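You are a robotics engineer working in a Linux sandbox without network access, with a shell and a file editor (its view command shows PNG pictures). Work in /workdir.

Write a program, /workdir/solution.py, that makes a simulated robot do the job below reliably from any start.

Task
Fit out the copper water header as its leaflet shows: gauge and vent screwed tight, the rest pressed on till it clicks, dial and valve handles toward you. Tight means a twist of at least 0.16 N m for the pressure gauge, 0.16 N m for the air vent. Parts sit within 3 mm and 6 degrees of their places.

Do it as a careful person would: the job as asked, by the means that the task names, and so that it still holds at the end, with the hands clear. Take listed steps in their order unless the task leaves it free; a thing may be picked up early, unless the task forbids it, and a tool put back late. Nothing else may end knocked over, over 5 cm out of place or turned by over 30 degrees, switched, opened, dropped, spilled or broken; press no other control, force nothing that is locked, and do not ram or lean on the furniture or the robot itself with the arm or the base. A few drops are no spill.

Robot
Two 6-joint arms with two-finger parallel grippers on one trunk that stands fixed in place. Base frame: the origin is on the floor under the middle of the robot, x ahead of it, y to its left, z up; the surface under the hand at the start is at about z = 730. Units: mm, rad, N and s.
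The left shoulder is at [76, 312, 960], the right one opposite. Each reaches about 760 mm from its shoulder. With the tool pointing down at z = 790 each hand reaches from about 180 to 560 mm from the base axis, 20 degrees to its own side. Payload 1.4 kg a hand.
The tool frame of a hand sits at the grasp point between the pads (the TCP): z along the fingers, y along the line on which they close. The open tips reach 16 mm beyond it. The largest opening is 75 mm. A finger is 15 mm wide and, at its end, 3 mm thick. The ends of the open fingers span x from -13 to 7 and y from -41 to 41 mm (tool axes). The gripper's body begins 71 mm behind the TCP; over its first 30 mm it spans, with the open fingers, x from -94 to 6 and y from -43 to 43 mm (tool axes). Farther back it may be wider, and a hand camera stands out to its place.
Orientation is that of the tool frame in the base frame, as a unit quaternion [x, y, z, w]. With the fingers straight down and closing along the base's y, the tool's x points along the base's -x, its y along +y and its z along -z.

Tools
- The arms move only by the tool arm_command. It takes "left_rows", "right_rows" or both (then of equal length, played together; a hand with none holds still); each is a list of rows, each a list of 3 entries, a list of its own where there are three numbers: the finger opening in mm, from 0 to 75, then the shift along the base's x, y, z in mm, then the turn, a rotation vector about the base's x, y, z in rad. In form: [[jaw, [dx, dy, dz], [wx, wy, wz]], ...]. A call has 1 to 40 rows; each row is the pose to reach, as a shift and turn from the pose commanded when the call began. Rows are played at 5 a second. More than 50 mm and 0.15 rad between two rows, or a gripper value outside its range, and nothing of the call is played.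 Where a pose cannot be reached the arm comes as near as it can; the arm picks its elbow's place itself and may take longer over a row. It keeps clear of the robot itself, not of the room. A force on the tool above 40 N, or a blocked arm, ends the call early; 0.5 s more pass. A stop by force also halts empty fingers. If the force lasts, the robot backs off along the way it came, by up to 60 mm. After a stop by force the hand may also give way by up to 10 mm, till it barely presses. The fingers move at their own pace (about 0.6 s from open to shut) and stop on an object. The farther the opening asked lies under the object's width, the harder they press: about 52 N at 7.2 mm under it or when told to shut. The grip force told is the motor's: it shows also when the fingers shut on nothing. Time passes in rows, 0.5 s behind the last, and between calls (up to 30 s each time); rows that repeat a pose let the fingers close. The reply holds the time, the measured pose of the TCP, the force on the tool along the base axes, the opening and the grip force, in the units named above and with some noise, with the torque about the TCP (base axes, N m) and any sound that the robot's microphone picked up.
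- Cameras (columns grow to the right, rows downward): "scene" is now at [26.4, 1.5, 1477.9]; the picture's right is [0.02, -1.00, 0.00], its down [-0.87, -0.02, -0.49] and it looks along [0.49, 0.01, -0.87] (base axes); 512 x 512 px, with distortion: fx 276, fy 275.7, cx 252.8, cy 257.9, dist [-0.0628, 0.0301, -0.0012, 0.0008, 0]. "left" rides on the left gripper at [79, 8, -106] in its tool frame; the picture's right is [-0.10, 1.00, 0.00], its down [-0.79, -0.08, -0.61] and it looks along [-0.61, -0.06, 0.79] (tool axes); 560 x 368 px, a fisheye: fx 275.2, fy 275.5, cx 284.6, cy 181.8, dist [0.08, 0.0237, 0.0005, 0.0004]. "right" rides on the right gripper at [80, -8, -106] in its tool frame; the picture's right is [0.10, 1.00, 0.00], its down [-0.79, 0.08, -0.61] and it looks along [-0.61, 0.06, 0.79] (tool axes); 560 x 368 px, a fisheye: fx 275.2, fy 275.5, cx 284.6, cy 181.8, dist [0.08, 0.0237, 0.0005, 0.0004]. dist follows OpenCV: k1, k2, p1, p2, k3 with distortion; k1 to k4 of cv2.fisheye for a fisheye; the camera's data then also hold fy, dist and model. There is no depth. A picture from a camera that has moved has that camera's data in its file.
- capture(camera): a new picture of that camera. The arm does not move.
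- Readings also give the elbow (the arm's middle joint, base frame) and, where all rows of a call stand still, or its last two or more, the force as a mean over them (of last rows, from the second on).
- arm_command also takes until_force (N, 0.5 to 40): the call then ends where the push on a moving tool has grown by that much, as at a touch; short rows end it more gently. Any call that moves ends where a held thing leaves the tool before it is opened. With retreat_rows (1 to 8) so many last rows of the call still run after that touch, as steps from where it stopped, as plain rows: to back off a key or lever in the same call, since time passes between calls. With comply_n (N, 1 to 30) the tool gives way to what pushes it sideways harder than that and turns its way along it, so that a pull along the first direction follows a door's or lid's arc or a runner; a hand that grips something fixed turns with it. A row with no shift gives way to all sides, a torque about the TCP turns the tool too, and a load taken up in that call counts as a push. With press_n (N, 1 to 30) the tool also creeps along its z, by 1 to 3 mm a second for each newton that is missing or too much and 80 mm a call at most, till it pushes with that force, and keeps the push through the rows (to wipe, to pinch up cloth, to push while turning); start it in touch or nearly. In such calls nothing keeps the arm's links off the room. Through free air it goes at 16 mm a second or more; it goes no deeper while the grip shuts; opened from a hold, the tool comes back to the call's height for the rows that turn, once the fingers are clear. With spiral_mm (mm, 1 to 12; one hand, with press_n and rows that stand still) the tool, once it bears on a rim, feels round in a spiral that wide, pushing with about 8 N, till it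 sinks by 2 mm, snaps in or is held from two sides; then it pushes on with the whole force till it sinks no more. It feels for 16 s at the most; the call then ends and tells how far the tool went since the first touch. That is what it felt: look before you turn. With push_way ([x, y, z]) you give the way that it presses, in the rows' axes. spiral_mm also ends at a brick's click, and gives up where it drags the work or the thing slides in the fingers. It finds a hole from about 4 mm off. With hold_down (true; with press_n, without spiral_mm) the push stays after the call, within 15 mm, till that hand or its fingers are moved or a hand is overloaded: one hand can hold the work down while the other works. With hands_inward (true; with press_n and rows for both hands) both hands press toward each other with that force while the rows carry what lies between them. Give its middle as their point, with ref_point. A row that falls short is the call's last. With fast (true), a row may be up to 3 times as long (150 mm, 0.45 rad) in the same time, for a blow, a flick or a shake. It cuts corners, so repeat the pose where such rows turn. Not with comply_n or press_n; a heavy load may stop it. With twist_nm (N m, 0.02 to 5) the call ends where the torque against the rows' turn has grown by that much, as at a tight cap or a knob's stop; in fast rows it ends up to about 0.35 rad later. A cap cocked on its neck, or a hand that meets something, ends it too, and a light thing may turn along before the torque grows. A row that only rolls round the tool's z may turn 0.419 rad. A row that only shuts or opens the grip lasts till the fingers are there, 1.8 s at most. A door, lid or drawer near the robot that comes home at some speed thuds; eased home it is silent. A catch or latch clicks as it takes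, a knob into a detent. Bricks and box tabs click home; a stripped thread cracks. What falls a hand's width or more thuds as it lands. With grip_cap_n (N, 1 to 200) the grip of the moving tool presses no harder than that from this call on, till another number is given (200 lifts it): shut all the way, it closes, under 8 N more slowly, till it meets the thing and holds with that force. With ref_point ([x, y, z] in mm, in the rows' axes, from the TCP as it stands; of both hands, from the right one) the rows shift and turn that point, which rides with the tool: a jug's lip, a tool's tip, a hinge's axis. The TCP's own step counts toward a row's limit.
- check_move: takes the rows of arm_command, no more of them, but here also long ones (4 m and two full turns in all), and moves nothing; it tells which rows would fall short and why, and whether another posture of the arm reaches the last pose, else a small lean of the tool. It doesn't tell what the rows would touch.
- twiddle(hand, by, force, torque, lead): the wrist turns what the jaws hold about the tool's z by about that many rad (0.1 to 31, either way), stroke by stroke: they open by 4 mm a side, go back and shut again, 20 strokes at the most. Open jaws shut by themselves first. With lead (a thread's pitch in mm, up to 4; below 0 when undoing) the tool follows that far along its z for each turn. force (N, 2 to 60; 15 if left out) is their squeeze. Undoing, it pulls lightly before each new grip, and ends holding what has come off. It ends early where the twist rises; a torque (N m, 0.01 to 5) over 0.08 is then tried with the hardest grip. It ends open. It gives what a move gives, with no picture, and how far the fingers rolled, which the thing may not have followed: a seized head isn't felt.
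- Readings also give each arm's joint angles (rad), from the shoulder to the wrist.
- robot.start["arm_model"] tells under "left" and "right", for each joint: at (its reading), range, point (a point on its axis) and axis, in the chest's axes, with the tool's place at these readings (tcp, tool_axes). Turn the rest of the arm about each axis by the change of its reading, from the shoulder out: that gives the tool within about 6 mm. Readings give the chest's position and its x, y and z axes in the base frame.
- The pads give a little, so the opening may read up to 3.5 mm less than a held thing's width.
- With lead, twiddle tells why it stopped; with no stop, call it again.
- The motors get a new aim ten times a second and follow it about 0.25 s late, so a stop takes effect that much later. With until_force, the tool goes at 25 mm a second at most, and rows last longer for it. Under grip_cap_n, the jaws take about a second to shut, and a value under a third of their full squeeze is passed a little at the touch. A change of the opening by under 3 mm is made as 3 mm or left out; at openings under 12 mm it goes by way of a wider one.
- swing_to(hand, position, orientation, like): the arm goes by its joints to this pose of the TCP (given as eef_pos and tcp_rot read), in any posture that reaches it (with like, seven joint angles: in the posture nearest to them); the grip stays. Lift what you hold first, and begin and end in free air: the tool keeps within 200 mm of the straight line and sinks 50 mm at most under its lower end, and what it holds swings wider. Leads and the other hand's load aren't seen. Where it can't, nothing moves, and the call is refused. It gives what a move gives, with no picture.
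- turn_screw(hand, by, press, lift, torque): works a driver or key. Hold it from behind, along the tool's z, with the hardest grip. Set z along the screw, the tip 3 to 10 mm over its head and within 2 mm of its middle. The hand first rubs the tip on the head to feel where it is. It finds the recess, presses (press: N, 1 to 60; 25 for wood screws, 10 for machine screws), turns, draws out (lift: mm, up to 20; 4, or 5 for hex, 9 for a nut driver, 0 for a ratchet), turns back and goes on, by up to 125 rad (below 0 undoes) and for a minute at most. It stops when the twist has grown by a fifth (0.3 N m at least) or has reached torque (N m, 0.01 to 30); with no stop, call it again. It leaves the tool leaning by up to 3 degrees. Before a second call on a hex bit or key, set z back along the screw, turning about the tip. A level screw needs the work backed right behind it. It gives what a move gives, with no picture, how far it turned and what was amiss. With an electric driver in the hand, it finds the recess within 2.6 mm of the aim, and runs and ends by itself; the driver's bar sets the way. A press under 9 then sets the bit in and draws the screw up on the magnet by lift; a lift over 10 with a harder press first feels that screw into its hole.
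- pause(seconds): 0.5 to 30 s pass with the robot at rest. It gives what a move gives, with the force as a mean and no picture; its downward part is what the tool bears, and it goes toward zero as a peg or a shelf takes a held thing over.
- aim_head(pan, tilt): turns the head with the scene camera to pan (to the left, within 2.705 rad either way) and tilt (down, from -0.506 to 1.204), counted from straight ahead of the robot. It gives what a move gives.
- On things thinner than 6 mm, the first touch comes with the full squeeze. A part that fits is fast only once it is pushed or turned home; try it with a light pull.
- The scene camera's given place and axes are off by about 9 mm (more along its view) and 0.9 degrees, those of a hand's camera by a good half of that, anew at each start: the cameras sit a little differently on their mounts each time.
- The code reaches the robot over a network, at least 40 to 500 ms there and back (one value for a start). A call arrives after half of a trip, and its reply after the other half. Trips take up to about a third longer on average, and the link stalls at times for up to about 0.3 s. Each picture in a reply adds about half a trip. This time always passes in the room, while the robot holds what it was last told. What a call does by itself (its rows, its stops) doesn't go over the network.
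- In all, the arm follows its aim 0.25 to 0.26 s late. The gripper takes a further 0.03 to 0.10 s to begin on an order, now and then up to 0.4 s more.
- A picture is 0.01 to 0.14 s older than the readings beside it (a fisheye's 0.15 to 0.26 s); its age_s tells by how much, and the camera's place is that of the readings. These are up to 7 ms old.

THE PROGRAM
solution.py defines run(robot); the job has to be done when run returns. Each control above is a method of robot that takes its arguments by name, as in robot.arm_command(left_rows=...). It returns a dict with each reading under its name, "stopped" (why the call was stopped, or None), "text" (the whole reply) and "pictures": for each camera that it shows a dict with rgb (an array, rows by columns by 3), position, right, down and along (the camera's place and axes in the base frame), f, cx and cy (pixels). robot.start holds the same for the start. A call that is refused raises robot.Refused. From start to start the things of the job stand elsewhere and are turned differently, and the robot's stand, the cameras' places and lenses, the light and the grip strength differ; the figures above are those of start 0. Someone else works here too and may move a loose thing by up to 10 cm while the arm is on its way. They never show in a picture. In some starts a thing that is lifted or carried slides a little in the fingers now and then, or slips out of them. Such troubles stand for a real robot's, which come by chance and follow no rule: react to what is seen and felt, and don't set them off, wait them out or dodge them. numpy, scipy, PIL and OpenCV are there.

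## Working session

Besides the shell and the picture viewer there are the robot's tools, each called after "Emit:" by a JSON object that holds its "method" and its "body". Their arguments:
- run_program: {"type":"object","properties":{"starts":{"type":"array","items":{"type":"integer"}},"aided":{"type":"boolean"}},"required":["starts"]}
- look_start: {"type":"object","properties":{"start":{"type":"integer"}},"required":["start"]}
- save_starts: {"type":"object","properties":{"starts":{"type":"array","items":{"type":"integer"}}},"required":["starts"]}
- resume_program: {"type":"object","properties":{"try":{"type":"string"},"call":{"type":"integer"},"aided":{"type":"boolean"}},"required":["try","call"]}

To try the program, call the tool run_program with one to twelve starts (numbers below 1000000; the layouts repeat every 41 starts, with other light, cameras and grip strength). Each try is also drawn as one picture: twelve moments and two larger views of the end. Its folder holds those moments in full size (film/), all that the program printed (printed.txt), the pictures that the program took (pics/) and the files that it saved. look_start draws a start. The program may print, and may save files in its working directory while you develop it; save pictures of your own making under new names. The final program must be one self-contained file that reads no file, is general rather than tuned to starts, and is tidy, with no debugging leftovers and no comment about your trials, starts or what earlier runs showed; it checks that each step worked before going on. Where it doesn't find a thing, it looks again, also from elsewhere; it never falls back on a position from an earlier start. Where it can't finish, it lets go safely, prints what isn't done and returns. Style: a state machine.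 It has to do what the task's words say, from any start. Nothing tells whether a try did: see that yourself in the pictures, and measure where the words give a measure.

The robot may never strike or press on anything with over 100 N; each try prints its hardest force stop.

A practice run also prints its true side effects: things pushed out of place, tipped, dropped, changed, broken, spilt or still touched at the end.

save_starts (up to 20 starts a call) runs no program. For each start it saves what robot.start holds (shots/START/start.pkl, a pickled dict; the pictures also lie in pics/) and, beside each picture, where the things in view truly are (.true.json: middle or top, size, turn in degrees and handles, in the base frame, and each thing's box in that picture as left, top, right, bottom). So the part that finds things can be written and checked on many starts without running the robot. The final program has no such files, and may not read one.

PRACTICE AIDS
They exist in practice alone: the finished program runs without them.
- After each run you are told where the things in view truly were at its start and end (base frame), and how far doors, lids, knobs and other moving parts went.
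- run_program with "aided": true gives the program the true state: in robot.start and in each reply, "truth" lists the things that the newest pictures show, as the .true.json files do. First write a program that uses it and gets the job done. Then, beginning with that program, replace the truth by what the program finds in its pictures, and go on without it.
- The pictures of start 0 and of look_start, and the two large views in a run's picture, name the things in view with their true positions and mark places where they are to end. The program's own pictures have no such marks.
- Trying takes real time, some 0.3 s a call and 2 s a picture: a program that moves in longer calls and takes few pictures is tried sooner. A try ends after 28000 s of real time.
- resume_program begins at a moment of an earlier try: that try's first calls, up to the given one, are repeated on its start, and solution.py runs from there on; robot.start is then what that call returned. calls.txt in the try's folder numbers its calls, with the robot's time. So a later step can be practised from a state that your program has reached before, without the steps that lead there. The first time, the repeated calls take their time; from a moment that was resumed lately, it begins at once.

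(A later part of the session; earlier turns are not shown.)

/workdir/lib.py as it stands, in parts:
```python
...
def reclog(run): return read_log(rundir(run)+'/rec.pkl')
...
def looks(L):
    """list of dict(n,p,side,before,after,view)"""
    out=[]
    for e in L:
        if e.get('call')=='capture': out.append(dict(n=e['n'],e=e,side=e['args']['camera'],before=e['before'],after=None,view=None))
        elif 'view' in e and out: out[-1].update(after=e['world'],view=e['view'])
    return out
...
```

```bash
cd /workdir && cat lib.py rec.py t/full.py t/aid.py mklab.py train.py exp.py
```

```text
"""dev helpers"""
from dev import *
from PIL import Image
MOUNT0={h:pose([79.5,8*s,-106],Rotation.from_matrix(np.array([[-0.096*s,-0.787,-0.609],[0.9953,-0.076*s,-0.059*s],[0,-0.612,0.791]])).as_matrix()) for h,s in SIGN.items()}
MS=pickle.load(open('/workdir/fing.pkl','rb'))[1]
LF=pickle.load(open('/workdir/leaf.pkl','rb'))
def leaf(st,H): x0,a=LF[st%41];return H@pose([x0-6,0,0])@spin(EZ,a*DEG)@pose([97,0,0])
def hsv_shares(rgb):
    f=cv2.GaussianBlur(rgb,(0,0),0.7).astype(np.float32)/255
    hsv=cv2.cvtColor(f,cv2.COLOR_RGB2HSV);h,s,v=hsv[...,0],hsv[...,1],hsv[...,2]
    wood=(h>20)&(h<55)&(s>.15)&(s<.65)&(v>.35)
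    m=np.median(f[wood],0) if wood.sum()>3000 else np.array([.7,.6,.42])
    g=np.array([.70,.60,.42])/m; f=np.clip(f*(g/g.mean()*g.mean()**.5).astype(np.float32),0,1)
    hsv=cv2.cvtColor(f,cv2.COLOR_RGB2HSV);h,s,v=hsv[...,0],hsv[...,1],hsv[...,2]
    S=np.zeros(rgb.shape[:2]+(MATERIALS,),np.float32)
    cu=(h>12)&(h<32)&(s>.52)&(v>.15); S[...,COPPER]=S[...,ORANGE]=cu
    S[...,BRASS]=(h>=35)&(h<55)&(s>.74)&(v>.25)
    S[...,RED]=((h<=12)|(h>340))&(s>.5)&(v>.15); S[...,BLUE]=(h>195)&(h<245)&(s>.45)&(v>.2)
    dark=(v<.3)&(s<.45)|(v<.12); S[...,BLACK]=dark*.7; S[...,BORE]=(v<.3)*.7;S[...,ROBOT]=dark*.3
    S[...,WHITE]=S[...,PAPER]=S[...,DIAL]=(s<.2)&(v>.45)
    S[...,WOOD]=wood
    return cv2.GaussianBlur(S,(0,0),0.6)
class Cam(View):
    def __init__(s,p,T,spread=None,pivot=(0,0,0)): s.lens=Lens(p);s.pose=T;s.spread=spread;s.pivot=pivot;s.riders=[]
class RawView(Cam):
    def __init__(s,p,*a): super().__init__(p,*a); s.rgb=p['rgb'].astype(np.float32); s.mask=None; s.last=np.zeros(0),np.zeros(0)
    def edges(self,pixels,normals,labels,reach):
        if not len(pixels): return np.zeros(0),np.zeros(0)
        st=np.arange(-reach-2,reach+2.01,.25); line=pixels[:,None]+normals[:,None]*st[:,None]; tang=normals[:,::-1]*[1,-1]
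        c=sum(cv2.remap(self.rgb,*(line+tang[:,None]*k).astype(np.float32).transpose(2,0,1).copy(),cv2.INTER_CUBIC,borderMode=cv2.BORDER_REPLICATE) for k in(-.7,0,.7))/3
        n=len(st); d=c[:,n//2+6:n//2+11].mean(1)-c[:,n//2-10:n//2-5].mean(1)
        pr=(c*unit(d)[:,None]).sum(-1); g=(pr[:,6:]-pr[:,:-6])[:,5:-5]; s2=st[8:-8]
        b=np.clip(np.argmax(g*np.exp(-.5*(s2/(1.5*reach))**2),1),1,len(s2)-2); r=np.arange(len(b))
        a0,a1,a2=g[r,b-1],g[r,b],g[r,b+1]; den=a0-2*a1+a2
        off=s2[b]+.25*np.clip(.5*(a0-a2)/np.where(den<-1e-6,den,-1e9),-1,1)
        thick=(labels[:,1]==labels[:,2])&(labels[:,3]==labels[:,4])
        w=np.clip((a1-8)/25,0,1)*(b>1)*(b<len(s2)-2)*thick
        if self.mask is not None: q=pixels.astype(int); w=w*(self.mask[q[:,1],q[:,0]]==0)
        self.last=off,w
        return off,w
COL=dict(red=RED,blue=BLUE,white=WHITE,orange=ORANGE)
@lru_cache(None)
def shape_of(n):
    w=n.split()
    return valve_shape(COL[w[0]]) if w[1]=='valve' else pipe_shape(COL[w[0]]) if w[1]=='pipe' else dict(cap=cap_shape,vent=vent_shape,gauge=gauge_shape)[w[1]]()
def is_part(t): return t['name'].split()[-1] in('valve','pipe','cap','vent','gauge')
def part_poses(t):
    """the poses that fit a truth entry (yaw = heading of its local x)"""
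    k=t['name'].split()[-1]; c=np.array(t['centre']); sz=np.array(t['size'])
    mid=[0,-5,32] if k=='valve' else [0,0,sz[2]/2]
    Fix=spin(EZ,-np.pi/2)   # my x (handle, dial) = its -y
    out=[]
    if t['tilt']==0: Rs=[spin(EZ,t['yaw']*DEG)]
    else:
        Rs=[]; zr=t['foot_top_z'][1]-t['foot_top_z'][0]
        ro=np.arange(0,360,1.)*DEG; R=spin(EY,t['tilt']*DEG)@spin(EZ,ro)
        ext=np.abs(R[:,2,:3])@sz; e=np.abs(ext-zr)
        for i in range(360):
            if e[i]<1.6 and e[i]<=e[i-1] and e[i]<e[(i+1)%360]: Rs.append(spin(EZ,t['yaw']*DEG-heading(R[i,:3,0]))@R[i])
    return [pose(c)@R@pose(-np.array(mid))@Fix for R in Rs]
def montage(ims,cols,name='a',rot=True):
    ims=[i[::-1,::-1] if rot and i.shape[0]!=i.shape[1] else i for i in ims]
    w=max(i.shape[1] for i in ims);h=max(i.shape[0] for i in ims);M=np.zeros((h*((len(ims)+cols-1)//cols),w*cols,3),np.uint8)
    for k,i in enumerate(ims): M[k//cols*h:k//cols*h+i.shape[0],k%cols*w:k%cols*w+i.shape[1]]=i
    Image.fromarray(M).save(f'/workdir/v/{name}.png')
def overlay(rgb,view,scene,s=2,things=None,col=(0,255,0)):
    im=cv2.resize(rgb,None,fx=s,fy=s,interpolation=cv2.INTER_CUBIC)
    px=view.contour(scene,things or scene)[2]
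    q=np.rint((px+.5)*s-.5).astype(int); im[q[:,1],q[:,0]]=col; im[q[:,1],q[:,0]+1]=col
    return im
PAL=np.array([[90,90,90],[190,160,110],[200,220,200],[120,0,160],[200,90,30],[230,200,0],[10,10,10],[255,0,0],[0,60,255],[255,255,255],[0,130,0]],np.float32)
def paint(S): return np.clip(S[...,:11].astype(np.float32)@PAL/255,0,255).astype(np.uint8)
exec(open('/workdir/rec.py').read())
class Fake:
    Refused=RuntimeError
    def __init__(s,start): s.start=start
    def capture(s,camera): return {'pictures':{camera:s.p}}
    def aim_head(s,**k): pass
def rundir(run): return sorted(glob.glob(f'/workdir/runs/{run}*'))[0] if not os.path.isdir(f'/workdir/runs/{run}') else f'/workdir/runs/{run}'
import glob
def reclog(run): return read_log(rundir(run)+'/rec.pkl')
def pic_of(e):
    p=dict(next(iter(e['reply']['pictures'].values())));p['rgb']=cv2.imdecode(p['rgb'],1);return p
def looks(L):
    """list of dict(n,p,side,before,after,view)"""
    out=[]
    for e in L:
        if e.get('call')=='capture': out.append(dict(n=e['n'],e=e,side=e['args']['camera'],before=e['before'],after=None,view=None))
        elif 'view' in e and out: out[-1].update(after=e['world'],view=e['view'])
    return out
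def world_of(L,S):
    W=Workplace(Fake(L[0]['start']));restore(W,S);return W
def cam_of(W,k,p=None):
    p=p or pic_of(k['e'])
    if k['side']=='scene': return Cam(p,stated_pose(p))
    h=W.hands[k['side']];v=Cam(p,k['view']);v.riders=[Thing(finger_shape(round(h.width,1)),h.fingers.pose)]
    return v


# ======== dev only ========
import pickle, os, time, sys, traceback
np.set_printoptions(precision=2, suppress=True, linewidth=170)
def snapshot(W):
    return dict(parts=[{k:list(v) if isinstance(v,list) else v for k,v in p.__dict__.items() if k not in ('shape','kind','base')} for p in W.parts],
                hands={s:dict(arm=(h.arm.error.copy(),h.arm.spread.copy()),fingers=(h.fingers.pose,h.fingers.spread),part=h.part and W.parts.index(h.part),
                              rest={k:v for k,v in h.__dict__.items() if k not in('robot','arm','fingers','part')}) for s,h in W.hands.items()},
                header=W.header and W.header.pose, leaflet=W.leaflet and W.leaflet.pose)
def restore(W,S):
    for p,d in zip(W.parts,S['parts']): p.__dict__.update(d)
    for s,h in W.hands.items():
        d=S['hands'][s];h.arm.error,h.arm.spread=(a.copy() for a in d['arm']);h.fingers.pose,h.fingers.spread=d['fingers'];h.part=None if d['part'] is None else W.parts[d['part']];h.__dict__.update(d['rest'])
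    W.fixed=W.fixed[:1]
    if S['header'] is not None:
        W.header,W.leaflet=Thing(HEADER,S['header'],FIRM),Thing(LEAFLET,S['leaflet']);W.fixed+=[W.header,Thing(TIMBER,S['header']),W.leaflet]
def job_state(J):
    def enc(v):
        if isinstance(v,Part): return ('PART',J.world.parts.index(v))
        if isinstance(v,Hand): return ('HAND',v.side)
        if isinstance(v,list): return [enc(a) for a in v]
        if type(v).__name__=='State': return ('STATE',v.name)
        if isinstance(v,Route): return ('ROUTE',v.spots,v.errand)
        return v
    return {k:enc(v) for k,v in J.__dict__.items() if k not in('world','views')}
def job_restore(J,d):
    def dec(v):
        if isinstance(v,tuple) and v and isinstance(v[0],str) and v[0] in('PART','HAND','STATE'): return J.world.parts[v[1]] if v[0]=='PART' else J.world.hands[v[1]] if v[0]=='HAND' else State[v[1]]
        if isinstance(v,list): return [dec(a) for a in v]
        return v
    J.__dict__.update({k:dec(v) for k,v in d.items()})
    if isinstance(J.route,tuple): W=J.world;J.route=Route({s:h.arm for s,h in W.hands.items()},W.room(J.part),J.part.kind,W.place(J.part),*J.route[1:])
def read_log(path):
    out=[]
    with open(path,'rb') as f:
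        while True:
            try: out.append(pickle.load(f))
            except Exception: return out
class Rec:
    def __init__(s,robot):
        s.r=robot;s.start=robot.start;s.Refused=robot.Refused;s.n=0;s.f=open('rec.pkl','wb');s.W=None;s.last=robot.start;s.t0=time.time();s.truth={};s.pics=0;s.label='ORIENT'
    def put(s,**k): pickle.dump(dict(n=s.n,**k),s.f);s.f.flush()
    def __getattr__(s,name):
        def call(**k):
            before=snapshot(s.W) if name=='capture' and s.W else None
            r=getattr(s.r,name)(**k);s.n+=1;d=dict(r);d.pop('arm_model',None)
            if name=='capture':
                s.pics+=1;d['pictures']={c:dict(p,rgb=cv2.imencode('.png',p['rgb'])[1]) for c,p in r['pictures'].items()}
                s.truth=r.get('truth')
            else: s.last=r
            s.put(call=name,args=k,reply=d,before=before);return r
        return call
def mark(J,label,quiet=False):
    R=J.world.robot;R.put(mark=label,world=snapshot(J.world),job=job_state(J),times=(R.last.get('time_s',0),time.time()-R.t0,time.process_time(),R.pics))
    if not quiet: print('[%d] %s t=%.0f real=%.0f cpu=%.0f pics=%d'%(R.n,label,R.last.get('time_s',0),time.time()-R.t0,time.process_time(),R.pics),flush=True)
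_look=Workplace.look
def _look_logged(W,hand,*a,**k):
    v=_look(W,hand,*a,**k)
    if isinstance(W.robot,Rec): W.robot.put(view=v.pose,side=hand.side,sure=v.sure,world=snapshot(W),caller=sys._getframe(1).f_code.co_name)
    return v
Workplace.look=_look_logged
def begin(robot,resume=None):
    """resume = (run, call) picks up the last mark made at that call"""
    R=Rec(robot)
    if resume:
        L=read_log('/workdir/runs/%s/rec.pkl'%resume[0]);m=[e for e in L if 'mark' in e and e['n']==resume[1]][0]
        first=L[0]['start'];R.start=first;J=Job(R);restore(J.world,m['world']);job_restore(J,m['job']);R.n=m['n'];R.label=m['mark']
    else: J=Job(R)
    R.put(start={k:v for k,v in R.start.items() if k!='arm_model'});R.W=J.world
    return J
def deg(d): return np.concatenate([d[:3],d[3:]/DEG])
def run(robot):
    J=begin(robot,RESUME);R=J.world.robot;state=State[R.label];line=''
    while state is not State.DONE:
        mark(J,state.name,True)
        try: new=J.step(state)
        except Exception: print('CRASH [%d]'%R.n,traceback.format_exc()[-900:]);break
        if new is State.RECOVER: print('  ^ [%d]'%R.n,J.part and J.part.name)
        if J.troubles>12 and new is State.RECOVER: print('too many troubles');break
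        state=new
    mark(J,'END')
# dev: lean on the truth where the pictures fail
TR={}
def truth_now(W):
    R=W.robot;return [t for t in (R.truth or []) if t['name'].split()[-1] in('valve','pipe','cap','vent','gauge')]
def offset(W):
    if 'D' not in TR:
        d={t['name']:np.array(t['centre']) for ts in TR['seen'] for t in ts}
        if 'blue pipe' not in d or 'orange pipe' not in d: return None
        u=unit(d['orange pipe']-d['blue pipe']);TR['D']=W.header.pose@inv(pose([*d['blue pipe'][:2],730])@spin(EZ,heading(u))@pose([95,-285,0]))
    return TR['D']
def mid_of(p): return np.array([5,0,32.]) if p.kind.name=='valve' else p.kind.middle
TR['seen']=[]
_confirm=Workplace.confirm
def confirm(W,parts,view,target):
    ts=truth_now(W);TR['seen'].append(ts);D=offset(W)
    if D is None: return
    keep=[p for p in parts if not any(t['name'] in p.name and np.linalg.norm(apply(D,t['centre'])-apply(p.pose,mid_of(p)))<6 for t in ts)]
    _confirm(W,[p for p in keep if p.kind.name!='pipe' or p is target],view,target)
Workplace.confirm=confirm
_find=Workplace.find
def find(W,part,views,near=None,radius=170.):
    ok=_find(W,part,views,near,radius);D=offset(W)
    if D is None: return ok
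    ts=[]
    for seen in TR['seen'][::-1][:len(views)]:
        ts+=[t for t in seen if t['name'] in part.name and not any(np.linalg.norm(np.array(t['centre'])-u['centre'])<10 for u in ts)]
    ts=[t for t in ts if not any(p is not part and p.kind is part.kind and p.pose is not None and np.linalg.norm(apply(D,t['centre'])-apply(p.pose,mid_of(p)))<10 for p in W.parts)]
    if ok and (not ts or any(np.linalg.norm(apply(D,t['centre'])-apply(part.pose,mid_of(part)))<6 and abs(angle_between(part.pose[:3,2],EZ)/DEG-t['tilt'])<12 for t in ts)): return ok
    if not ts: return ok
    t=ts[0];print('  AID [%d]'%W.robot.n,part.name,'wrong' if ok else 'not found','%.2f'%part.quality);part.pose=None
    a,r=grid(circle(45),circle(1 if part.kind.round else 24));T=pose(apply(D,t['centre']))@spin(EZ,a)@spin(EY,t['tilt']*DEG)@spin(EZ,r)@pose(-mid_of(part))
    if t['tilt']==0: T=(D@pose(t['centre'])@spin(EZ,(t['yaw']-90)*DEG)@pose(-mid_of(part)))[None]
    vs=sorted(views,key=lambda v:np.linalg.norm(v.eye-T[0,:3,3]))[:4]
    for v in vs: v.expect([])
    T=T[np.argmax(sum(v.match(part.shape,T,4,2) for v in vs)+100*np.minimum(apply(T,part.shape.surface(5)[0])[...,2].min(1)-728,0))];part.lay(T,spread_of(1.5,3*DEG));return True
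Workplace.find=find
"""label maps (c1,c2,frac) for the pictures of fitted runs -> data/NAME.npy (H,W,6 uint8)"""
from lib import *
import glob
SETS=[[i] for i in range(11)]+[[COPPER],[WHITE],[OTHER,WOOD],[OTHER,PAPER],list(range(11)),[OTHER,WOOD,PAPER],[OTHER,ROBOT],[OTHER,WOOD,PAPER,ROBOT],[OTHER,WOOD,PAPER,BRASS,RED,BLUE,WHITE,BLACK,BORE]]
OW,OP,ANY,BG,ODARK,NONKIT,NEIGH=range(13,20)
KIT=Shape([box((-124,-16),(388,422),(0,18),NEIGH),box((46,104),(382,413),(0,34),NEIGH),box((-170,150),(455,830),(0,66),NEIGH),Block([[x,y,z] for x,z in((190,0),(338,270),(400,0)) for y in(365,800)],OP)])
BENCH=Shape([box((-218,190),(-346,864),(-1,0),WOOD),box((-228,520),(-356,880),(-40,-1),OW)])
FOOT=Shape([Block([[x,y,z] for x,z in((-3,0),(145,269),(150,269),(200,0)) for y in(-213,213)],BG)])
PL=Shape([box((-110,160),(-445,445),(780,868),ODARK)])
def labels(rgb,v,scene,H,lf,arms=(),hand=False):
    base=list(scene)+[Thing(BENCH,H),Thing(KIT,H),Thing(PL,np.eye(4))]
    inner=Thing(Shape([Block([[x+d,y,z] for x,z in((1,5),(142,261)) for y in(-207,207) for d in(0,1)],PAPER)]),lf@pose([-4,0,0]))
    sc=base+[inner,Thing(FOOT,lf)]
    px,depth,m,idx=v.render(sc);m=m.astype(np.int16);hs=hsv_shares(rgb);hsv=cv2.cvtColor(cv2.GaussianBlur(rgb,(0,0),1),cv2.COLOR_RGB2HSV)
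    bg=np.where(cv2.dilate(hs[...,WOOD],np.ones((5,5)))>.3,OW,OTHER);bg=np.where(hsv[...,2]<70,ODARK,bg)
    def fill(m,bg,wood): m=np.where(m<0,bg,m);return np.where((m==OP)&wood,BG,m)
    wood=hs[...,WOOD]>.2
    e=(cv2.dilate(m,np.ones((3,3)))!=cv2.erode(m,np.ones((3,3))))&(cv2.dilate(((m>=ROBOT)&(m<13)).astype(np.uint8),np.ones((3,3)))>0)
    out=np.zeros(m.shape+(3,),np.uint8);out[...,0]=out[...,1]=fill(m,bg,wood);out[...,2]=255
    k=np.arange(13);sub=np.stack([(k+.5)/13-.5,((k*5)%13+.5)/13-.5],1);P=px[e]
    ms=v.cast(sc,v.rays((P[:,None]+sub).reshape(-1,2)))[1].reshape(len(P),13);ms=fill(ms,bg[e][:,None],wood[e][:,None])
    cnt=(ms[...,None]==np.arange(20)).sum(1);o=np.argsort(-cnt,1)[:,:2];c=np.take_along_axis(cnt,o,1)
    out[e]=np.column_stack([o,255*c[:,0]/c.sum(1)])
    def put(mask,c): out[mask]=(c,c,255)
    for side,q in arms:
        F=links(side,q);B=[(F[-1],hand_balls(75))]*(not(hand==side))+[(F[i],b) for i,b in LINK_BALLS.items()]+[(F[0],np.array([[0,0,z,62.] for z in(-80,-30,20)])),(F[1],np.array([[0,0,65,50.]]))]
        R=v.rays(px[::2,::2]);hit=np.zeros(R.shape[:2],bool)
        for T,b in B:
            for c,r in zip(apply(T,b[:,:3])-v.eye,b[:,3]+14):
                if c@c>r*r+900: hit|=(R@c>np.sqrt(c@c-r*r))&(depth[::2,::2]>np.linalg.norm(c)-r)
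        hit=np.repeat(np.repeat(hit,2,0),2,1)&(m!=ROBOT);kit=(m>ROBOT)&(m<13);put(hit&kit,ANY);put(hit&~kit,NONKIT)
    if hand:
        band=np.zeros(m.shape,bool);band[262:,55:510]=1;fing=(m==ROBOT);dark=(hsv[...,2]<75)&((hsv[...,1]<110)|(hsv[...,2]<30))
        d=(dark&band|fing).astype(np.uint8);d[325:,200:370]=1;n,lab=cv2.connectedComponents(cv2.morphologyEx(d,cv2.MORPH_CLOSE,np.ones((5,5))));body=(lab==lab[350,280])&band
        near=(cv2.dilate(body.astype(np.uint8),np.ones((15,15)))>0)&band&~fing;put(near,ANY)
        core=np.zeros(m.shape,bool);core[262:,150:420]=1;put((cv2.erode(body.astype(np.uint8),np.ones((3,3)))>0)&core&~fing,ROBOT)
    return out
PAL2=np.vstack([PAL,[[255,150,90],[0,255,255]],[[140,125,100],[140,150,140],[255,0,255],[120,170,120],[60,0,80],[0,80,80],[0,160,160]]]).astype(np.uint8)
def show(d): return np.hstack([d[...,:3],PAL2[d[...,3]]])
if __name__=='__main__':
  os.makedirs('data',exist_ok=True)
  for run in sys.argv[1:]:
    F=pickle.load(open(f'runs/{run}/fit.pkl','rb'));L=load(run);H=F['H'];scene=[Thing(HEADER,H),Thing(TIMBER,H)]+[Thing(shape_of(n),T) for n,T in zip(F['names'],F['poses'])];ims=[]
    for i,(p,C,err) in enumerate(zip(L['pics'],F['cams'],F['err'])):
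        if err>.55: continue
        v=Cam(p,C);h=p['cam']
        if h!='scene': v.riders=[Thing(finger_shape(p['state'][h+'_grip_width']),inv(MS[h,F['st']]))]
        d=np.dstack([p['rgb'],labels(p['rgb'],v,scene,H,F['leaf'],[(s,qof(p['state'],s)) for s in SIGN],h!='scene' and h)]);np.save(f'data/{run}_{i}.npy',d)
        if i%8==1: ims.append(show(d)[100:468] if h=='scene' else show(d)[::-1,::-1])
    montage(ims[:4],1,'l',False)
"""train.py MINUTES LR PROCS [init.pkl] out.pkl : hogwild training of the U-Net"""
from mklab import *
from scipy.linalg.blas import sgemm
import multiprocessing as mp
f32=np.float32;C=96;SET=np.zeros((20,11),f32)
for i,s in enumerate(SETS): SET[i,s]=1
sizes=[(n*n*a*b,b) for n,a,b in LAYERS];NP=sum(a+b for a,b in sizes)
def split(v):
    out=[];o=0
    for n,a,b in LAYERS: out.append((v[o:o+n*n*a*b].reshape(n*n,a,b),v[o+n*n*a*b:o+n*n*a*b+b]));o+=n*n*a*b+b
    return out
def conv(x,W,b):
    h,w,c=x.shape;n=len(W)
    if n==1: return (x.reshape(-1,c)@W[0]+b).reshape(h,w,-1),x
    if n==4: x=x.reshape(h//2,2,w//2,2,c).transpose(0,2,1,3,4).reshape(-1,4*c);return (x@W.reshape(4*c,-1)+b).reshape(h//2,w//2,-1),x
    p=np.zeros((h+3,w+2,c),f32);p[1:h+1,1:w+1]=x;p=p.reshape(-1,c);M=h*(w+2);y=np.empty((M,len(b)),f32);y[:]=b
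    for k in range(9): o=k//3*(w+2)+k%3;sgemm(1,W[k].T,p[o:o+M].T,1,y.T,overwrite_c=1)
    return y.reshape(h,w+2,-1)[:,:w],p
def back(d,W,p,gW,gb,need=True):
    h,w,c=d.shape;n=len(W)
    if n!=9:
        d=d.reshape(-1,c);gb+=np.ones(len(d),f32)@d;gW+=(p.reshape(len(d),-1).T@d).reshape(gW.shape);e=d@W.reshape(-1,c).T
        return e.reshape(h,w,-1) if n==1 else e.reshape(h,w,2,2,-1).transpose(0,2,1,3,4).reshape(2*h,2*w,-1)
    D=np.zeros((h,w+2,c),f32);D[:,:w]=d;D=D.reshape(-1,c);M=len(D);gb+=np.ones(M,f32)@D;e=np.zeros_like(p) if need else None
    for k in range(9):
        o=k//3*(w+2)+k%3;gW[k]+=p[o:o+M].T@D
        if need: sgemm(1,W[k].T,D.T,1,e[o:o+M].T,trans_a=1,overwrite_c=1)
    if need: return e.reshape(h+3,w+2,-1)[1:h+1,1:w+1]
def up(x): return x.repeat(2,0).repeat(2,1)
def dn(d): d=d[::2]+d[1::2];return d[:,::2]+d[:,1::2]
def step(P,G,x,lab,wt):
    A=[];K=[]
    for i,(W,b) in enumerate(P):
        if i in(8,9,10): x=up(x)+A[{8:4,9:2,10:0}[i]]
        y,p=conv(x,W,b);x=np.maximum(y,0) if i<11 else y;A.append(x);K.append(p)
    z=np.ascontiguousarray(x.reshape(-1,11).T);e=np.exp(z-z.max(0));e+=1e-20;p=e/e.sum(0);l=lab.reshape(-1,3);f=l[:,2]/f32(255);wt=wt.ravel()
    a=p*SET.T[:,l[:,0]];sa=a.sum(0)+1e-20;d=p-a*(f/sa);loss=-f*np.log(sa);k=np.flatnonzero(f<1)
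    a=p[:,k]*SET.T[:,l[k,1]];sa=a.sum(0)+1e-20;d[:,k]-=a*((1-f[k])/sa);loss[k]-=(1-f[k])*np.log(sa)-(1-f[k])*np.log(1-f[k])-f[k]*np.log(f[k])
    d=np.ascontiguousarray((d*wt).T).reshape(x.shape);S={}
    for i in range(11,-1,-1):
        if i in S: d=d+S[i]
        if i<11: d=d*(A[i]>0)
        d=back(d,P[i][0],K[i],*G[i],i>0)
        if i in(8,9,10): S[{8:4,9:2,10:0}[i]]=d;d=dn(d)
    return loss@wt
def index(files):
    cache='data/index.pkl';I=pickle.load(open(cache,'rb')) if os.path.exists(cache) else {};rng=np.random.default_rng(0)
    for f in files:
        if f not in I:
            m=np.load(f)[...,3];I[f]={}
            for c in range(13):
                q=np.argwhere(m==c)
                if len(q)>8: I[f][c]=(len(q),q[rng.integers(len(q),size=24)].astype(np.int16))
    pickle.dump(I,open(cache,'wb'));return I
CW=np.array([.1,.1,.08,.1,.1,.17,.1,.06,.05,.08,.03,.06,.02]);CW/=CW.sum()
def work(rank,buf,minutes,lr,files,I,out):
    rng=np.random.default_rng(rank+int(time.time()));v=np.frombuffer(buf,f32);P=split(v);g=np.zeros(NP,f32);G=split(g);m=0*g;s=0*g;t0=time.time();n=0;L=[];last=t0;ema=v.copy()
    pool={c:[f for f in files if c in I[f]] for c in range(13)};cum={c:np.cumsum([I[f][c][0]**.25 for f in pool[c]]) for c in pool}
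    border=np.zeros((C,C),f32);border[6:-6,6:-6]=1/C**2/8;ker=np.ones((5,5),np.uint8)
    while (u:=(time.time()-t0)/60/minutes)<1:
        g[:]=0;l=0
        for _ in range(8):
            c=rng.choice(13,p=CW)
            if not pool[c]: c=BRASS
            f=pool[c][np.searchsorted(cum[c],rng.random()*cum[c][-1])];D=np.load(f,mmap_mode='r');q=I[f][c][1][rng.integers(24)]+rng.integers(-34,35,2)-C//2
            q=np.clip(q,-8,np.array(D.shape[:2])-C+8);lo=np.maximum(-q,0);hi=np.maximum(q+C-D.shape[:2],0);d=np.array(D[q[0]+lo[0]:q[0]+C,q[1]+lo[1]:q[1]+C])
            if lo.any() or hi.any(): d=np.pad(d,((lo[0],hi[0]),(lo[1],hi[1]),(0,0)),'edge')
            d=np.rot90(d,rng.integers(4));d=d[::-1] if rng.random()<.5 else d;x=d[...,:3].astype(f32)/255;lab=np.ascontiguousarray(d[...,3:])
            if rng.random()<.85:
                if rng.random()<.3: x=cv2.GaussianBlur(x,(0,0),rng.uniform(.4,.9))
                grey=x@np.full((3,3),1/3,f32);x=np.maximum(grey+(x-grey)*f32(np.exp(rng.normal()*.08)),0)
                x=(x*2)**f32(np.exp(rng.normal()*.1))*np.exp(rng.normal()*.18+rng.normal()*.04*np.array([1,0,-1.3])+rng.normal(size=3)*.02).astype(f32)/2
                if rng.random()<.4: x=x+rng.standard_normal(x.shape,f32)*f32(rng.uniform(.003,.022))
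            kit=np.where((lab[...,0]>=ROBOT)&(lab[...,0]<13),lab[...,0],0).astype(np.uint8);edge=cv2.dilate(kit,ker)!=cv2.erode(kit,ker)
            l+=step(P,G,features(np.clip(x,0,1)*255),lab,border*(1+2*edge+(kit>ROBOT)).astype(f32))
        n+=1;L.append(l);nrm=np.linalg.norm(g);avg=nrm if n==1 else .98*avg+.02*min(nrm,2*avg);g*=min(1,2*avg/nrm)
        m+=.1*(g-m);s+=.005*(g*g-s);a=lr*min(n/150,1)*min(1,(1-u)/.7+.01);v-=f32(a)*(m/(np.sqrt(s/(1-.995**n))+1e-8)+.01*v)
        if rank==0 and time.time()-last>120: print(n,'%.2f %.4f'%(u,np.mean(L)),flush=True);L=[];last=time.time();pickle.dump(v.copy(),open(out,'wb'))
def export(v,path='src/z_weights.py'):
    b=b''
    for W,bias in split(v): sc=(np.abs(W).max((0,1))/90+1e-9).astype(f32);b+=sc.tobytes()+bias.astype(f32).tobytes()+np.rint(W/sc).astype(np.int8).tobytes()
    t=base64.b85encode(zlib.compress(b,9)).decode()
    open(path,'w').write('# The weights of material_shares: for each layer its scales, its biases and its 8-bit steps.\nWEIGHTS = """\n'+'\n'.join(t[i:i+118] for i in range(0,len(t),118))+'\n"""\n')
if __name__=='__main__':
    minutes,lr,procs=float(sys.argv[1]),float(sys.argv[2]),int(sys.argv[3]);out=sys.argv[-1]
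    files=[f for f in sorted(glob.glob('data/*.npy')) if not os.environ.get('HOLD') or os.environ['HOLD'] not in f];I=index(files);buf=mp.RawArray('f',NP);v=np.frombuffer(buf,f32);rng=np.random.default_rng(0)
    if len(sys.argv)>5: v[:]=pickle.load(open(sys.argv[4],'rb'))
    else:
        for i,(W,b) in enumerate(split(v)): W[:]=rng.normal(size=W.shape)*np.sqrt((2 if i<8 else 1)/W.shape[0]/W.shape[1]);b[:]=.02
    print(NP,len(files),flush=True);ps=[mp.Process(target=work,args=(r,buf,minutes,lr,files,I,out)) for r in range(procs)]
    for p in ps: p.start()
    for p in ps: p.join()
    pickle.dump(v.copy(),open(out,'wb'))
import sys;sys.path.insert(0,'/workdir')
import train,pickle;train.export(pickle.load(open(sys.argv[1],'rb')))
```

```bash
cd /workdir && cat lab.py; cat t/tl.py t/ev.py t/calls.py lv.py; ls runs; df -h /workdir | tail -1; du -sh data runs
```

```text
"""fit cameras and parts of a collect run -> fit.pkl"""
from lib import *
def main(run):
    st=int(run.split('start')[1]);L=load(run);tr0=start_truth(st);H=header_from_truth(tr0);tr=[t for t in tr0 if is_part(t)]
    hdr=Thing(HEADER,H,np.zeros((6,6)));tim=Thing(TIMBER,H)
    parts=[Thing(shape_of(t['name']),part_poses(t)[0] if len(part_poses(t)) else pose(t['centre']),np.zeros((6,6))) for t in tr]
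    base=[hdr]+[p for p,t in zip(parts,tr) if t['tilt']==0]
    pics=L['pics'];V=[];t0=time.time()
    def coarse(v,scene,sp,rounds=7):
        C=v.pose
        def sc(P,k): Mi=C@inv(P);return sum(v.match(t.shape,Mi@t.pose,7,[6,4,4,2,2,2,2][k]) for t in scene)
        v.pose,val=search(sc,C,v.centre,sp,120,rounds,8);v._votes={};return val
    for p in pics:
        h=p['cam'];S=hsv_shares(p['rgb']).astype(np.float16)
        if h=='scene': v=RawView(p,S,stated_pose(p),spread_of(6,.7*DEG))
        else:
            M=MS[h,st];v=RawView(p,S,forward(h,qof(p['state'],h))@M,None,inv(M)[:3,3]);v.q=inverse(h,Tof(p['state'],h))[0]
            v.pose=Tof(p['state'],h)@M
            v.riders=[Thing(finger_shape(p['state'][h+'_grip_width']),inv(M))]
            m=(v.render([])[3]>=0).astype(np.uint8);m[275:,100:460]=1;v.mask=cv2.dilate(m,np.ones((7,7)))
        v.shares=S.astype(np.float32);v.val=coarse(v,base,v.spread if h=='scene' else spread_of(4,2.5*DEG));v.shares=None;v.h=h;v.p=p;V.append(v)
    def armfit(scale):
        for h in SIGN:
            vs=[v for v in V if v.h==h];a=Arm(h);P0=np.linalg.inv(a.spread[:12,:12]);P0[:3,:3]=np.eye(3)/9
            for it in range(8):
                A=P0.copy();b=-P0@a.error[:12]
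                for v in vs:
                    T=a.tool(v.q);J=a.slope(v.q)[:,:12]/scale[:,None];r=difference(v.pose@inv(MS[h,st]),T,T[:3,3])/scale
                    w=1/(1+(r@r)/(6 if it>2 else 60))**2*np.clip(v.val/1500,.02,1);A+=w*J.T@J;b+=w*J.T@r;v.res=np.linalg.norm(r)
                a.error[:12]+=np.linalg.solve(A,b)
            for v in vs: v.model=a.tool(v.q)@MS[h,st]
    armfit(np.r_[[3]*3,[1.2*DEG]*3])
    HV=[v for v in V if v.h!='scene']
    for rep in range(2):
        for v in HV:
            v.pose=v.model;v.spread=spread_of(2,.8*DEG)
            refine([v],base+[tim],[v],(5,4,3,2) if rep==0 else (3,2,2))
        armfit(np.r_[[1.2]*3,[.4*DEG]*3])
    for v in HV:
        if v.res>5: v.pose=v.model
    # lying parts
    cand={}
    for p,t in zip(parts,tr):
        if t['tilt']==0: continue
        k=t['name'].split()[-1];c=np.array(t['centre']);mid=np.array([5,0,32] if k=='valve' else [0,0,t['size'][2]/2])
        a,r,s=grid(circle(90),circle(8) if k=='vent' else circle(36),[1,-1] if t['tilt']!=90 else [1])
        cand[p]=[pose(c)@spin(EZ,a)@spin(EY,np.pi/2+s*(t['tilt']-90)*DEG)@spin(EZ,r)@pose(-mid),0,t]
        T=cand[p][0];low=apply(T,p.shape.surface(5)[0])[...,2].min(1);cand[p][0]=T[(low>727.5)&((low<733)|(t['tilt']!=90))]
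    for v in HV:
        v.shares=hsv_shares(v.p['rgb']);v.shares[v.mask>0]=np.eye(13)[ROBOT]
        for p,c in cand.items():
            if v.lens.inside(v.pixels(np.array(c[2]['centre'],float)),10) and np.linalg.norm(c[2]['centre']-v.eye)<420: c[1]=c[1]+v.match(p.shape,c[0],4,1)
        v.shares=None;v._votes={}
    for p,c in cand.items(): p.pose=c[0][np.argmax(c[1])]
    lf=Thing(LEAFLET,leaf(st,H));scene=[hdr]+parts+[tim,lf];exp=[p.pose for p in parts]
    for p,t in zip(parts,tr): p.spread=spread_of([.5,.5,.2],[.01,.01,.02]) if t['tilt']==0 else spread_of(.7,6*DEG)
    for rep,reach in enumerate((4,3,2,2)):
        for p,e in zip(parts,exp): refine([v for v in HV if v.lens.inside(v.pixels(p.centre))],scene,[p],(reach,reach),[e]) if any(v.lens.inside(v.pixels(p.centre)) for v in HV) else 0
        for v in V:
            if v.h!='scene': v.spread=spread_of(1.5,.5*DEG)
            refine([v],scene,[v],(reach,2),[v.pose if v.h=='scene' else v.model]);o,w=v.last;v.err=np.median(np.abs(o[w>.3])) if (w>.3).sum()>20 else 9;v.n=(w>.3).sum()
        armfit(np.r_[[1.2]*3,[.4*DEG]*3])
    print(run,'%.0fs'%(time.time()-t0),'err',np.array([v.err for v in V]),'res',np.array([v.res for v in HV]).round(0),flush=True)
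    pickle.dump(dict(cams=[v.pose for v in V],err=[v.err for v in V],names=[t['name'] for t in tr],poses=[p.pose for p in parts],H=H,st=st),open(f'runs/{run}/fit.pkl','wb'))
    montage([overlay(v.p['rgb'],v,scene,1) for v in HV[::3]][:9],3,'l'+run)
for r in sys.argv[1:]: main(r)
"""timeline of a run: tl.py RUN [from to]"""
from lib import *
L=reclog(sys.argv[1]);lo,hi=(int(sys.argv[2]),int(sys.argv[3])) if len(sys.argv)>2 else (0,99999);out=[]
names=[p.name for p in kit()]
for e in L:
    if 'mark' in e and lo<=e['n']<=hi:
        j=e['job'];p=j['part'];nm=names[p[1]] if p else ''
        if e['mark']=='PICK': out.append('\n'+nm+' '+j['plan'][0][0].upper()+('' if j['plain'] else 'm')+('e' if j['route'][2] else '')+':')
        if e['mark']=='SCREW': out.append('\n'+nm+':')
        out.append('%s[%d]'%(e['mark'],e['n']))
print(' '.join(out))
"""errors against the truth, look by look: ev.py RUN [from to]"""
from lib import *
run=rundir(sys.argv[1]);st=int(run.split('start')[1]);L=reclog(sys.argv[1]);lo,hi=(int(sys.argv[2]),int(sys.argv[3])) if len(sys.argv)>2 else (0,99999)
H=header_from_truth(start_truth(st));P=kit();state='';cur=None;truth=None
def err(d,i,truth,D):
    p=P[i];T=D@d['pose'];c=[]
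    for t in truth:
        if is_part(t) and t['name'] in p.name:
            mid=[5,0,32] if p.kind.name=='valve' else [0,0,t['size'][2]/2]
            e=apply(T,mid)-np.array(t['centre']);tl=angle_between(T[:3,2],EZ)/DEG
            c.append((np.linalg.norm(e),'%s tilt %.1f/%.1f'%(e,tl,t['tilt'])+('' if p.kind.round else ' yaw %.1f'%(wrap(heading(T[:3,1])-t['yaw']*DEG)/DEG))+' foot %.0f'%(t['foot_top_z'][0]-730)))
    return min(c)[1] if c else '-'
if __name__=='__main__':
  for e in L:
    if 'mark' in e: state=e['mark'];cur=e['job']['part']
    if e.get('call')=='capture': truth=e['reply'].get('truth') or []
    if 'view' in e and lo<=e['n']<=hi:
        S=e['world'];D=H@inv(S['header']);h=S['hands'][e['side']];s='%d %s %s %s sure %.2f'%(e['n'],state,e.get('caller'),e['side'][0],e['sure'])
        if cur and state not in('SURVEY',):
            d=S['parts'][cur[1]];s+=' '+d['name']+(' held %.2f '%h['rest']['sure'] if h['part'] is not None else ' ')+(err(d,cur[1],truth,D) if d['pose'] is not None else 'LOST')
        print(s)
"""calls.py RUN from to : calls with forces, looks with errors"""
from ev import *
side=None
for e in L:
    if 'mark' in e:
        state=e['mark'];cur=e['job']['part']
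        if lo<=e['n']<=hi: print('--',state)
    if e.get('call')=='capture': truth=e['reply'].get('truth') or []
    if not lo<=e.get('n',-1)<=hi: continue
    if e.get('call')=='arm_command':
        a=e['args'];s='left' if 'left_rows' in a else 'right';r=e['reply'];rows=a[s+'_rows']
        print(e['n'],'n%d j%d'%(len(rows),rows[-1][0]),np.array(rows[-1][1]).round(1),'%.0f°'%(np.linalg.norm(rows[-1][2])/DEG),'at',r[s+'_eef_pos'],'F',r[s+'_force'],'Mz',r[s+'_moment'][2],'w',r[s+'_grip_width'],r.get('heard') or '',r['stopped'] or '')
    if 'view' in e:
        S=e['world'];D=H@inv(S['header']);h=S['hands'][e['side']];s='%d   LOOK %s %.2f'%(e['n'],e.get('caller'),e['sure'])
        if cur:
            d=S['parts'][cur[1]];s+=(' held %.2f '%h['rest']['sure'] if h['part'] is not None else ' ')+(err(d,cur[1],truth,D) if d['pose'] is not None else 'LOST')
            s+=' true '+str([(apply(inv(H),t['centre']).round(0).tolist()) for t in truth if t['name'] in d['name']])
        print(s)
"""lv.py RUN cols scale n... [f] [p] [c=l,t,r,b]: looks (by call number) with overlay; f = use final parts; p = painted; r = raw"""
from lib import *
L=reclog(sys.argv[1]);K=looks(L);cols,sc=int(sys.argv[2]),float(sys.argv[3]);A=sys.argv[4:];ns=[int(a) for a in A if a.isdigit()]
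for a in A:
    if '-' in a and a[0].isdigit(): lo,hi=map(int,a.split('-'));ns+=list(range(lo,hi+1))
crop=[list(map(int,a[2:].split(','))) for a in A if a.startswith('c=')]
last=[e['world'] for e in L if 'world' in e][-1];ims=[]
for k in K:
    if k["view"] is None and k["side"]!="scene" or ns and k["n"] not in ns or (k['side']=='scene' and not ns): continue
    W=world_of(L,k['after'] or k['before']);p=pic_of(k['e'])
    if 'f' in A:
        for q,d in zip(W.parts,last['parts']): q.__dict__.update(d)
    v=cam_of(W,k,p);scene=W.scene();h=W.hands.get(k['side'])
    if h and h.part: scene=scene+[Thing(h.part.shape,v.pose@h.fingers.pose@inv(h.grasp))]
    rgb=paint(material_shares(p['rgb'])) if 'p' in A else p['rgb']
    im=cv2.resize(rgb,None,fx=sc,fy=sc,interpolation=cv2.INTER_CUBIC)
    if 'r' not in A and len(scene)>1:
        px=v.contour(scene,scene[1:])[2];q=np.rint((px+.5)*sc-.5).astype(int);im[q[:,1],q[:,0]]=(0,255,0)
    if h: im=np.ascontiguousarray(im[::-1,::-1])
    if crop: l,t,r,b=(int(c*sc) for c in crop[0]);im=np.ascontiguousarray(im[t:b,l:r])
    cv2.putText(im,'%d %s'%(k['n'],k['side'][0]),(5,20),0,.7,(255,0,255),2);ims.append(im)
montage(ims,cols,'a',False)
002_start1
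005_start0
006_start0
007_start0
007_start1
007_start21
008_start30
009_start30
010_start30
011_start3
012_start3
013_start3
014_start10
014_start14
014_start18
014_start23
014_start26
014_start31
014_start32
014_start38
014_start4
014_start8
015_start18
015_start21
015_start26
015_start3
015_start30
015_start4
016_start30
017_start30
018_start30
019_start30
020_start30
021_start30
022_start30
023_start30
024_start30
025_start30
026_start30
027_start30
028_start30
029_start30
030_start30
031_start30
032_start30
033_start30
034_start30
035_start0
035_start1
035_start10
035_start21
035_start23
035_start26
035_start29
035_start3
/dev/vda        252G  4.9G   77G   7% /
619M	data
2.7G	runs
```

```bash
cd /workdir && cat dev.py && cat > t/q.py <<'E'
from lib import *
L=reclog('035_start21');K=looks(L);print(len(K))
for t in K[60]['e']['reply']['truth']: print(t)
E
./py t/q.py
```

```text
"""dev loader: executes the src files into this namespace"""
import glob as _g, pickle, time, sys, os, json
for _f in sorted(_g.glob(''+os.environ.get('SRC','/workdir/src')+'/*.py')): exec(compile(open(_f).read(),_f,'exec'))
np.set_printoptions(precision=2,suppress=True,linewidth=170)
def qof(r,h): return np.delete(np.array(r[h+'_joint angles']),2)
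def Tof(r,h): return pose(r[h+'_eef_pos'],Rotation.from_quat(r[h+'_tcp_rot']).as_matrix())
def load(run):
    return pickle.load(open(_g.glob(f'/workdir/runs/{run}*')[0]+'/log.pkl','rb'))
def start_truth(s):
    T={}
    for c in ['scene','left','right']:
        for t in json.load(open(f'/workdir/shots/{s%41}/pics/000_{c}.true.json'))['things']: T[(t['name'],tuple(t['centre']))]=t
    return list(T.values())
def header_from_truth(tr):
    d={t['name']:np.array(t['centre']) for t in tr}
    u=unit(d['orange pipe']-d['blue pipe']); T=pose([*d['blue pipe'][:2],730])@spin(EZ,heading(u))
    return T@pose([95,-285,0])
216
{'name': 'red valve', 'centre': [426.0, -475.0, 741.0], 'size': [26.0, 36.0, 64.0], 'yaw': -114.0, 'tilt': 90, 'foot_top_z': [723.0, 760.0]}
{'name': 'red pipe', 'centre': [481.0, -248.0, 781.0], 'size': [16.0, 16.0, 90.0], 'yaw': 45.0, 'tilt': 0, 'foot_top_z': [736.0, 826.0]}
{'name': 'blue valve', 'centre': [302.0, -325.0, 741.0], 'size': [26.0, 36.0, 64.0], 'yaw': 151.0, 'tilt': 90, 'foot_top_z': [723.0, 760.0]}
{'name': 'blue pipe', 'centre': [410.0, -177.0, 781.0], 'size': [16.0, 16.0, 90.0], 'yaw': 45.0, 'tilt': 0, 'foot_top_z': [736.0, 826.0]}
{'name': 'white valve', 'centre': [468.0, -365.0, 741.0], 'size': [26.0, 36.0, 64.0], 'yaw': 121.0, 'tilt': 90, 'foot_top_z': [723.0, 760.0]}
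{'name': 'white pipe', 'centre': [445.0, -212.0, 781.0], 'size': [16.0, 16.0, 90.0], 'yaw': 45.0, 'tilt': 0, 'foot_top_z': [736.0, 826.0]}
{'name': 'orange valve', 'centre': [331.0, -179.0, 741.0], 'size': [26.0, 36.0, 64.0], 'yaw': 58.0, 'tilt': 90, 'foot_top_z': [723.0, 760.0]}
{'name': 'orange pipe', 'centre': [516.0, -283.0, 781.0], 'size': [16.0, 16.0, 90.0], 'yaw': 45.0, 'tilt': 0, 'foot_top_z': [736.0, 826.0]}
{'name': 'stop cap', 'centre': [367.0, -515.0, 745.0], 'size': [26.0, 26.0, 30.0], 'yaw': -82.0, 'tilt': 0, 'foot_top_z': [730.0, 760.0]}
{'name': 'stop cap', 'centre': [232.0, -371.0, 745.0], 'size': [26.0, 26.0, 30.0], 'yaw': -120.0, 'tilt': 0, 'foot_top_z': [730.0, 760.0]}
{'name': 'pressure gauge', 'centre': [410.0, -311.0, 823.0], 'size': [48.0, 22.0, 75.0], 'yaw': -134.0, 'tilt': 0, 'foot_top_z': [785.0, 860.0]}
{'name': 'air vent', 'centre': [141.0, -580.0, 823.0], 'size': [32.0, 32.0, 72.0], 'yaw': -161.0, 'tilt': 0, 'foot_top_z': [787.0, 859.0]}
{'name': 'leaflet', 'centre': [507.0, -625.0, 863.0], 'size': [420.0, 193.0, 265.0], 'yaw': -134.0, 'tilt': 0, 'foot_top_z': [730.0, 995.0]}
```

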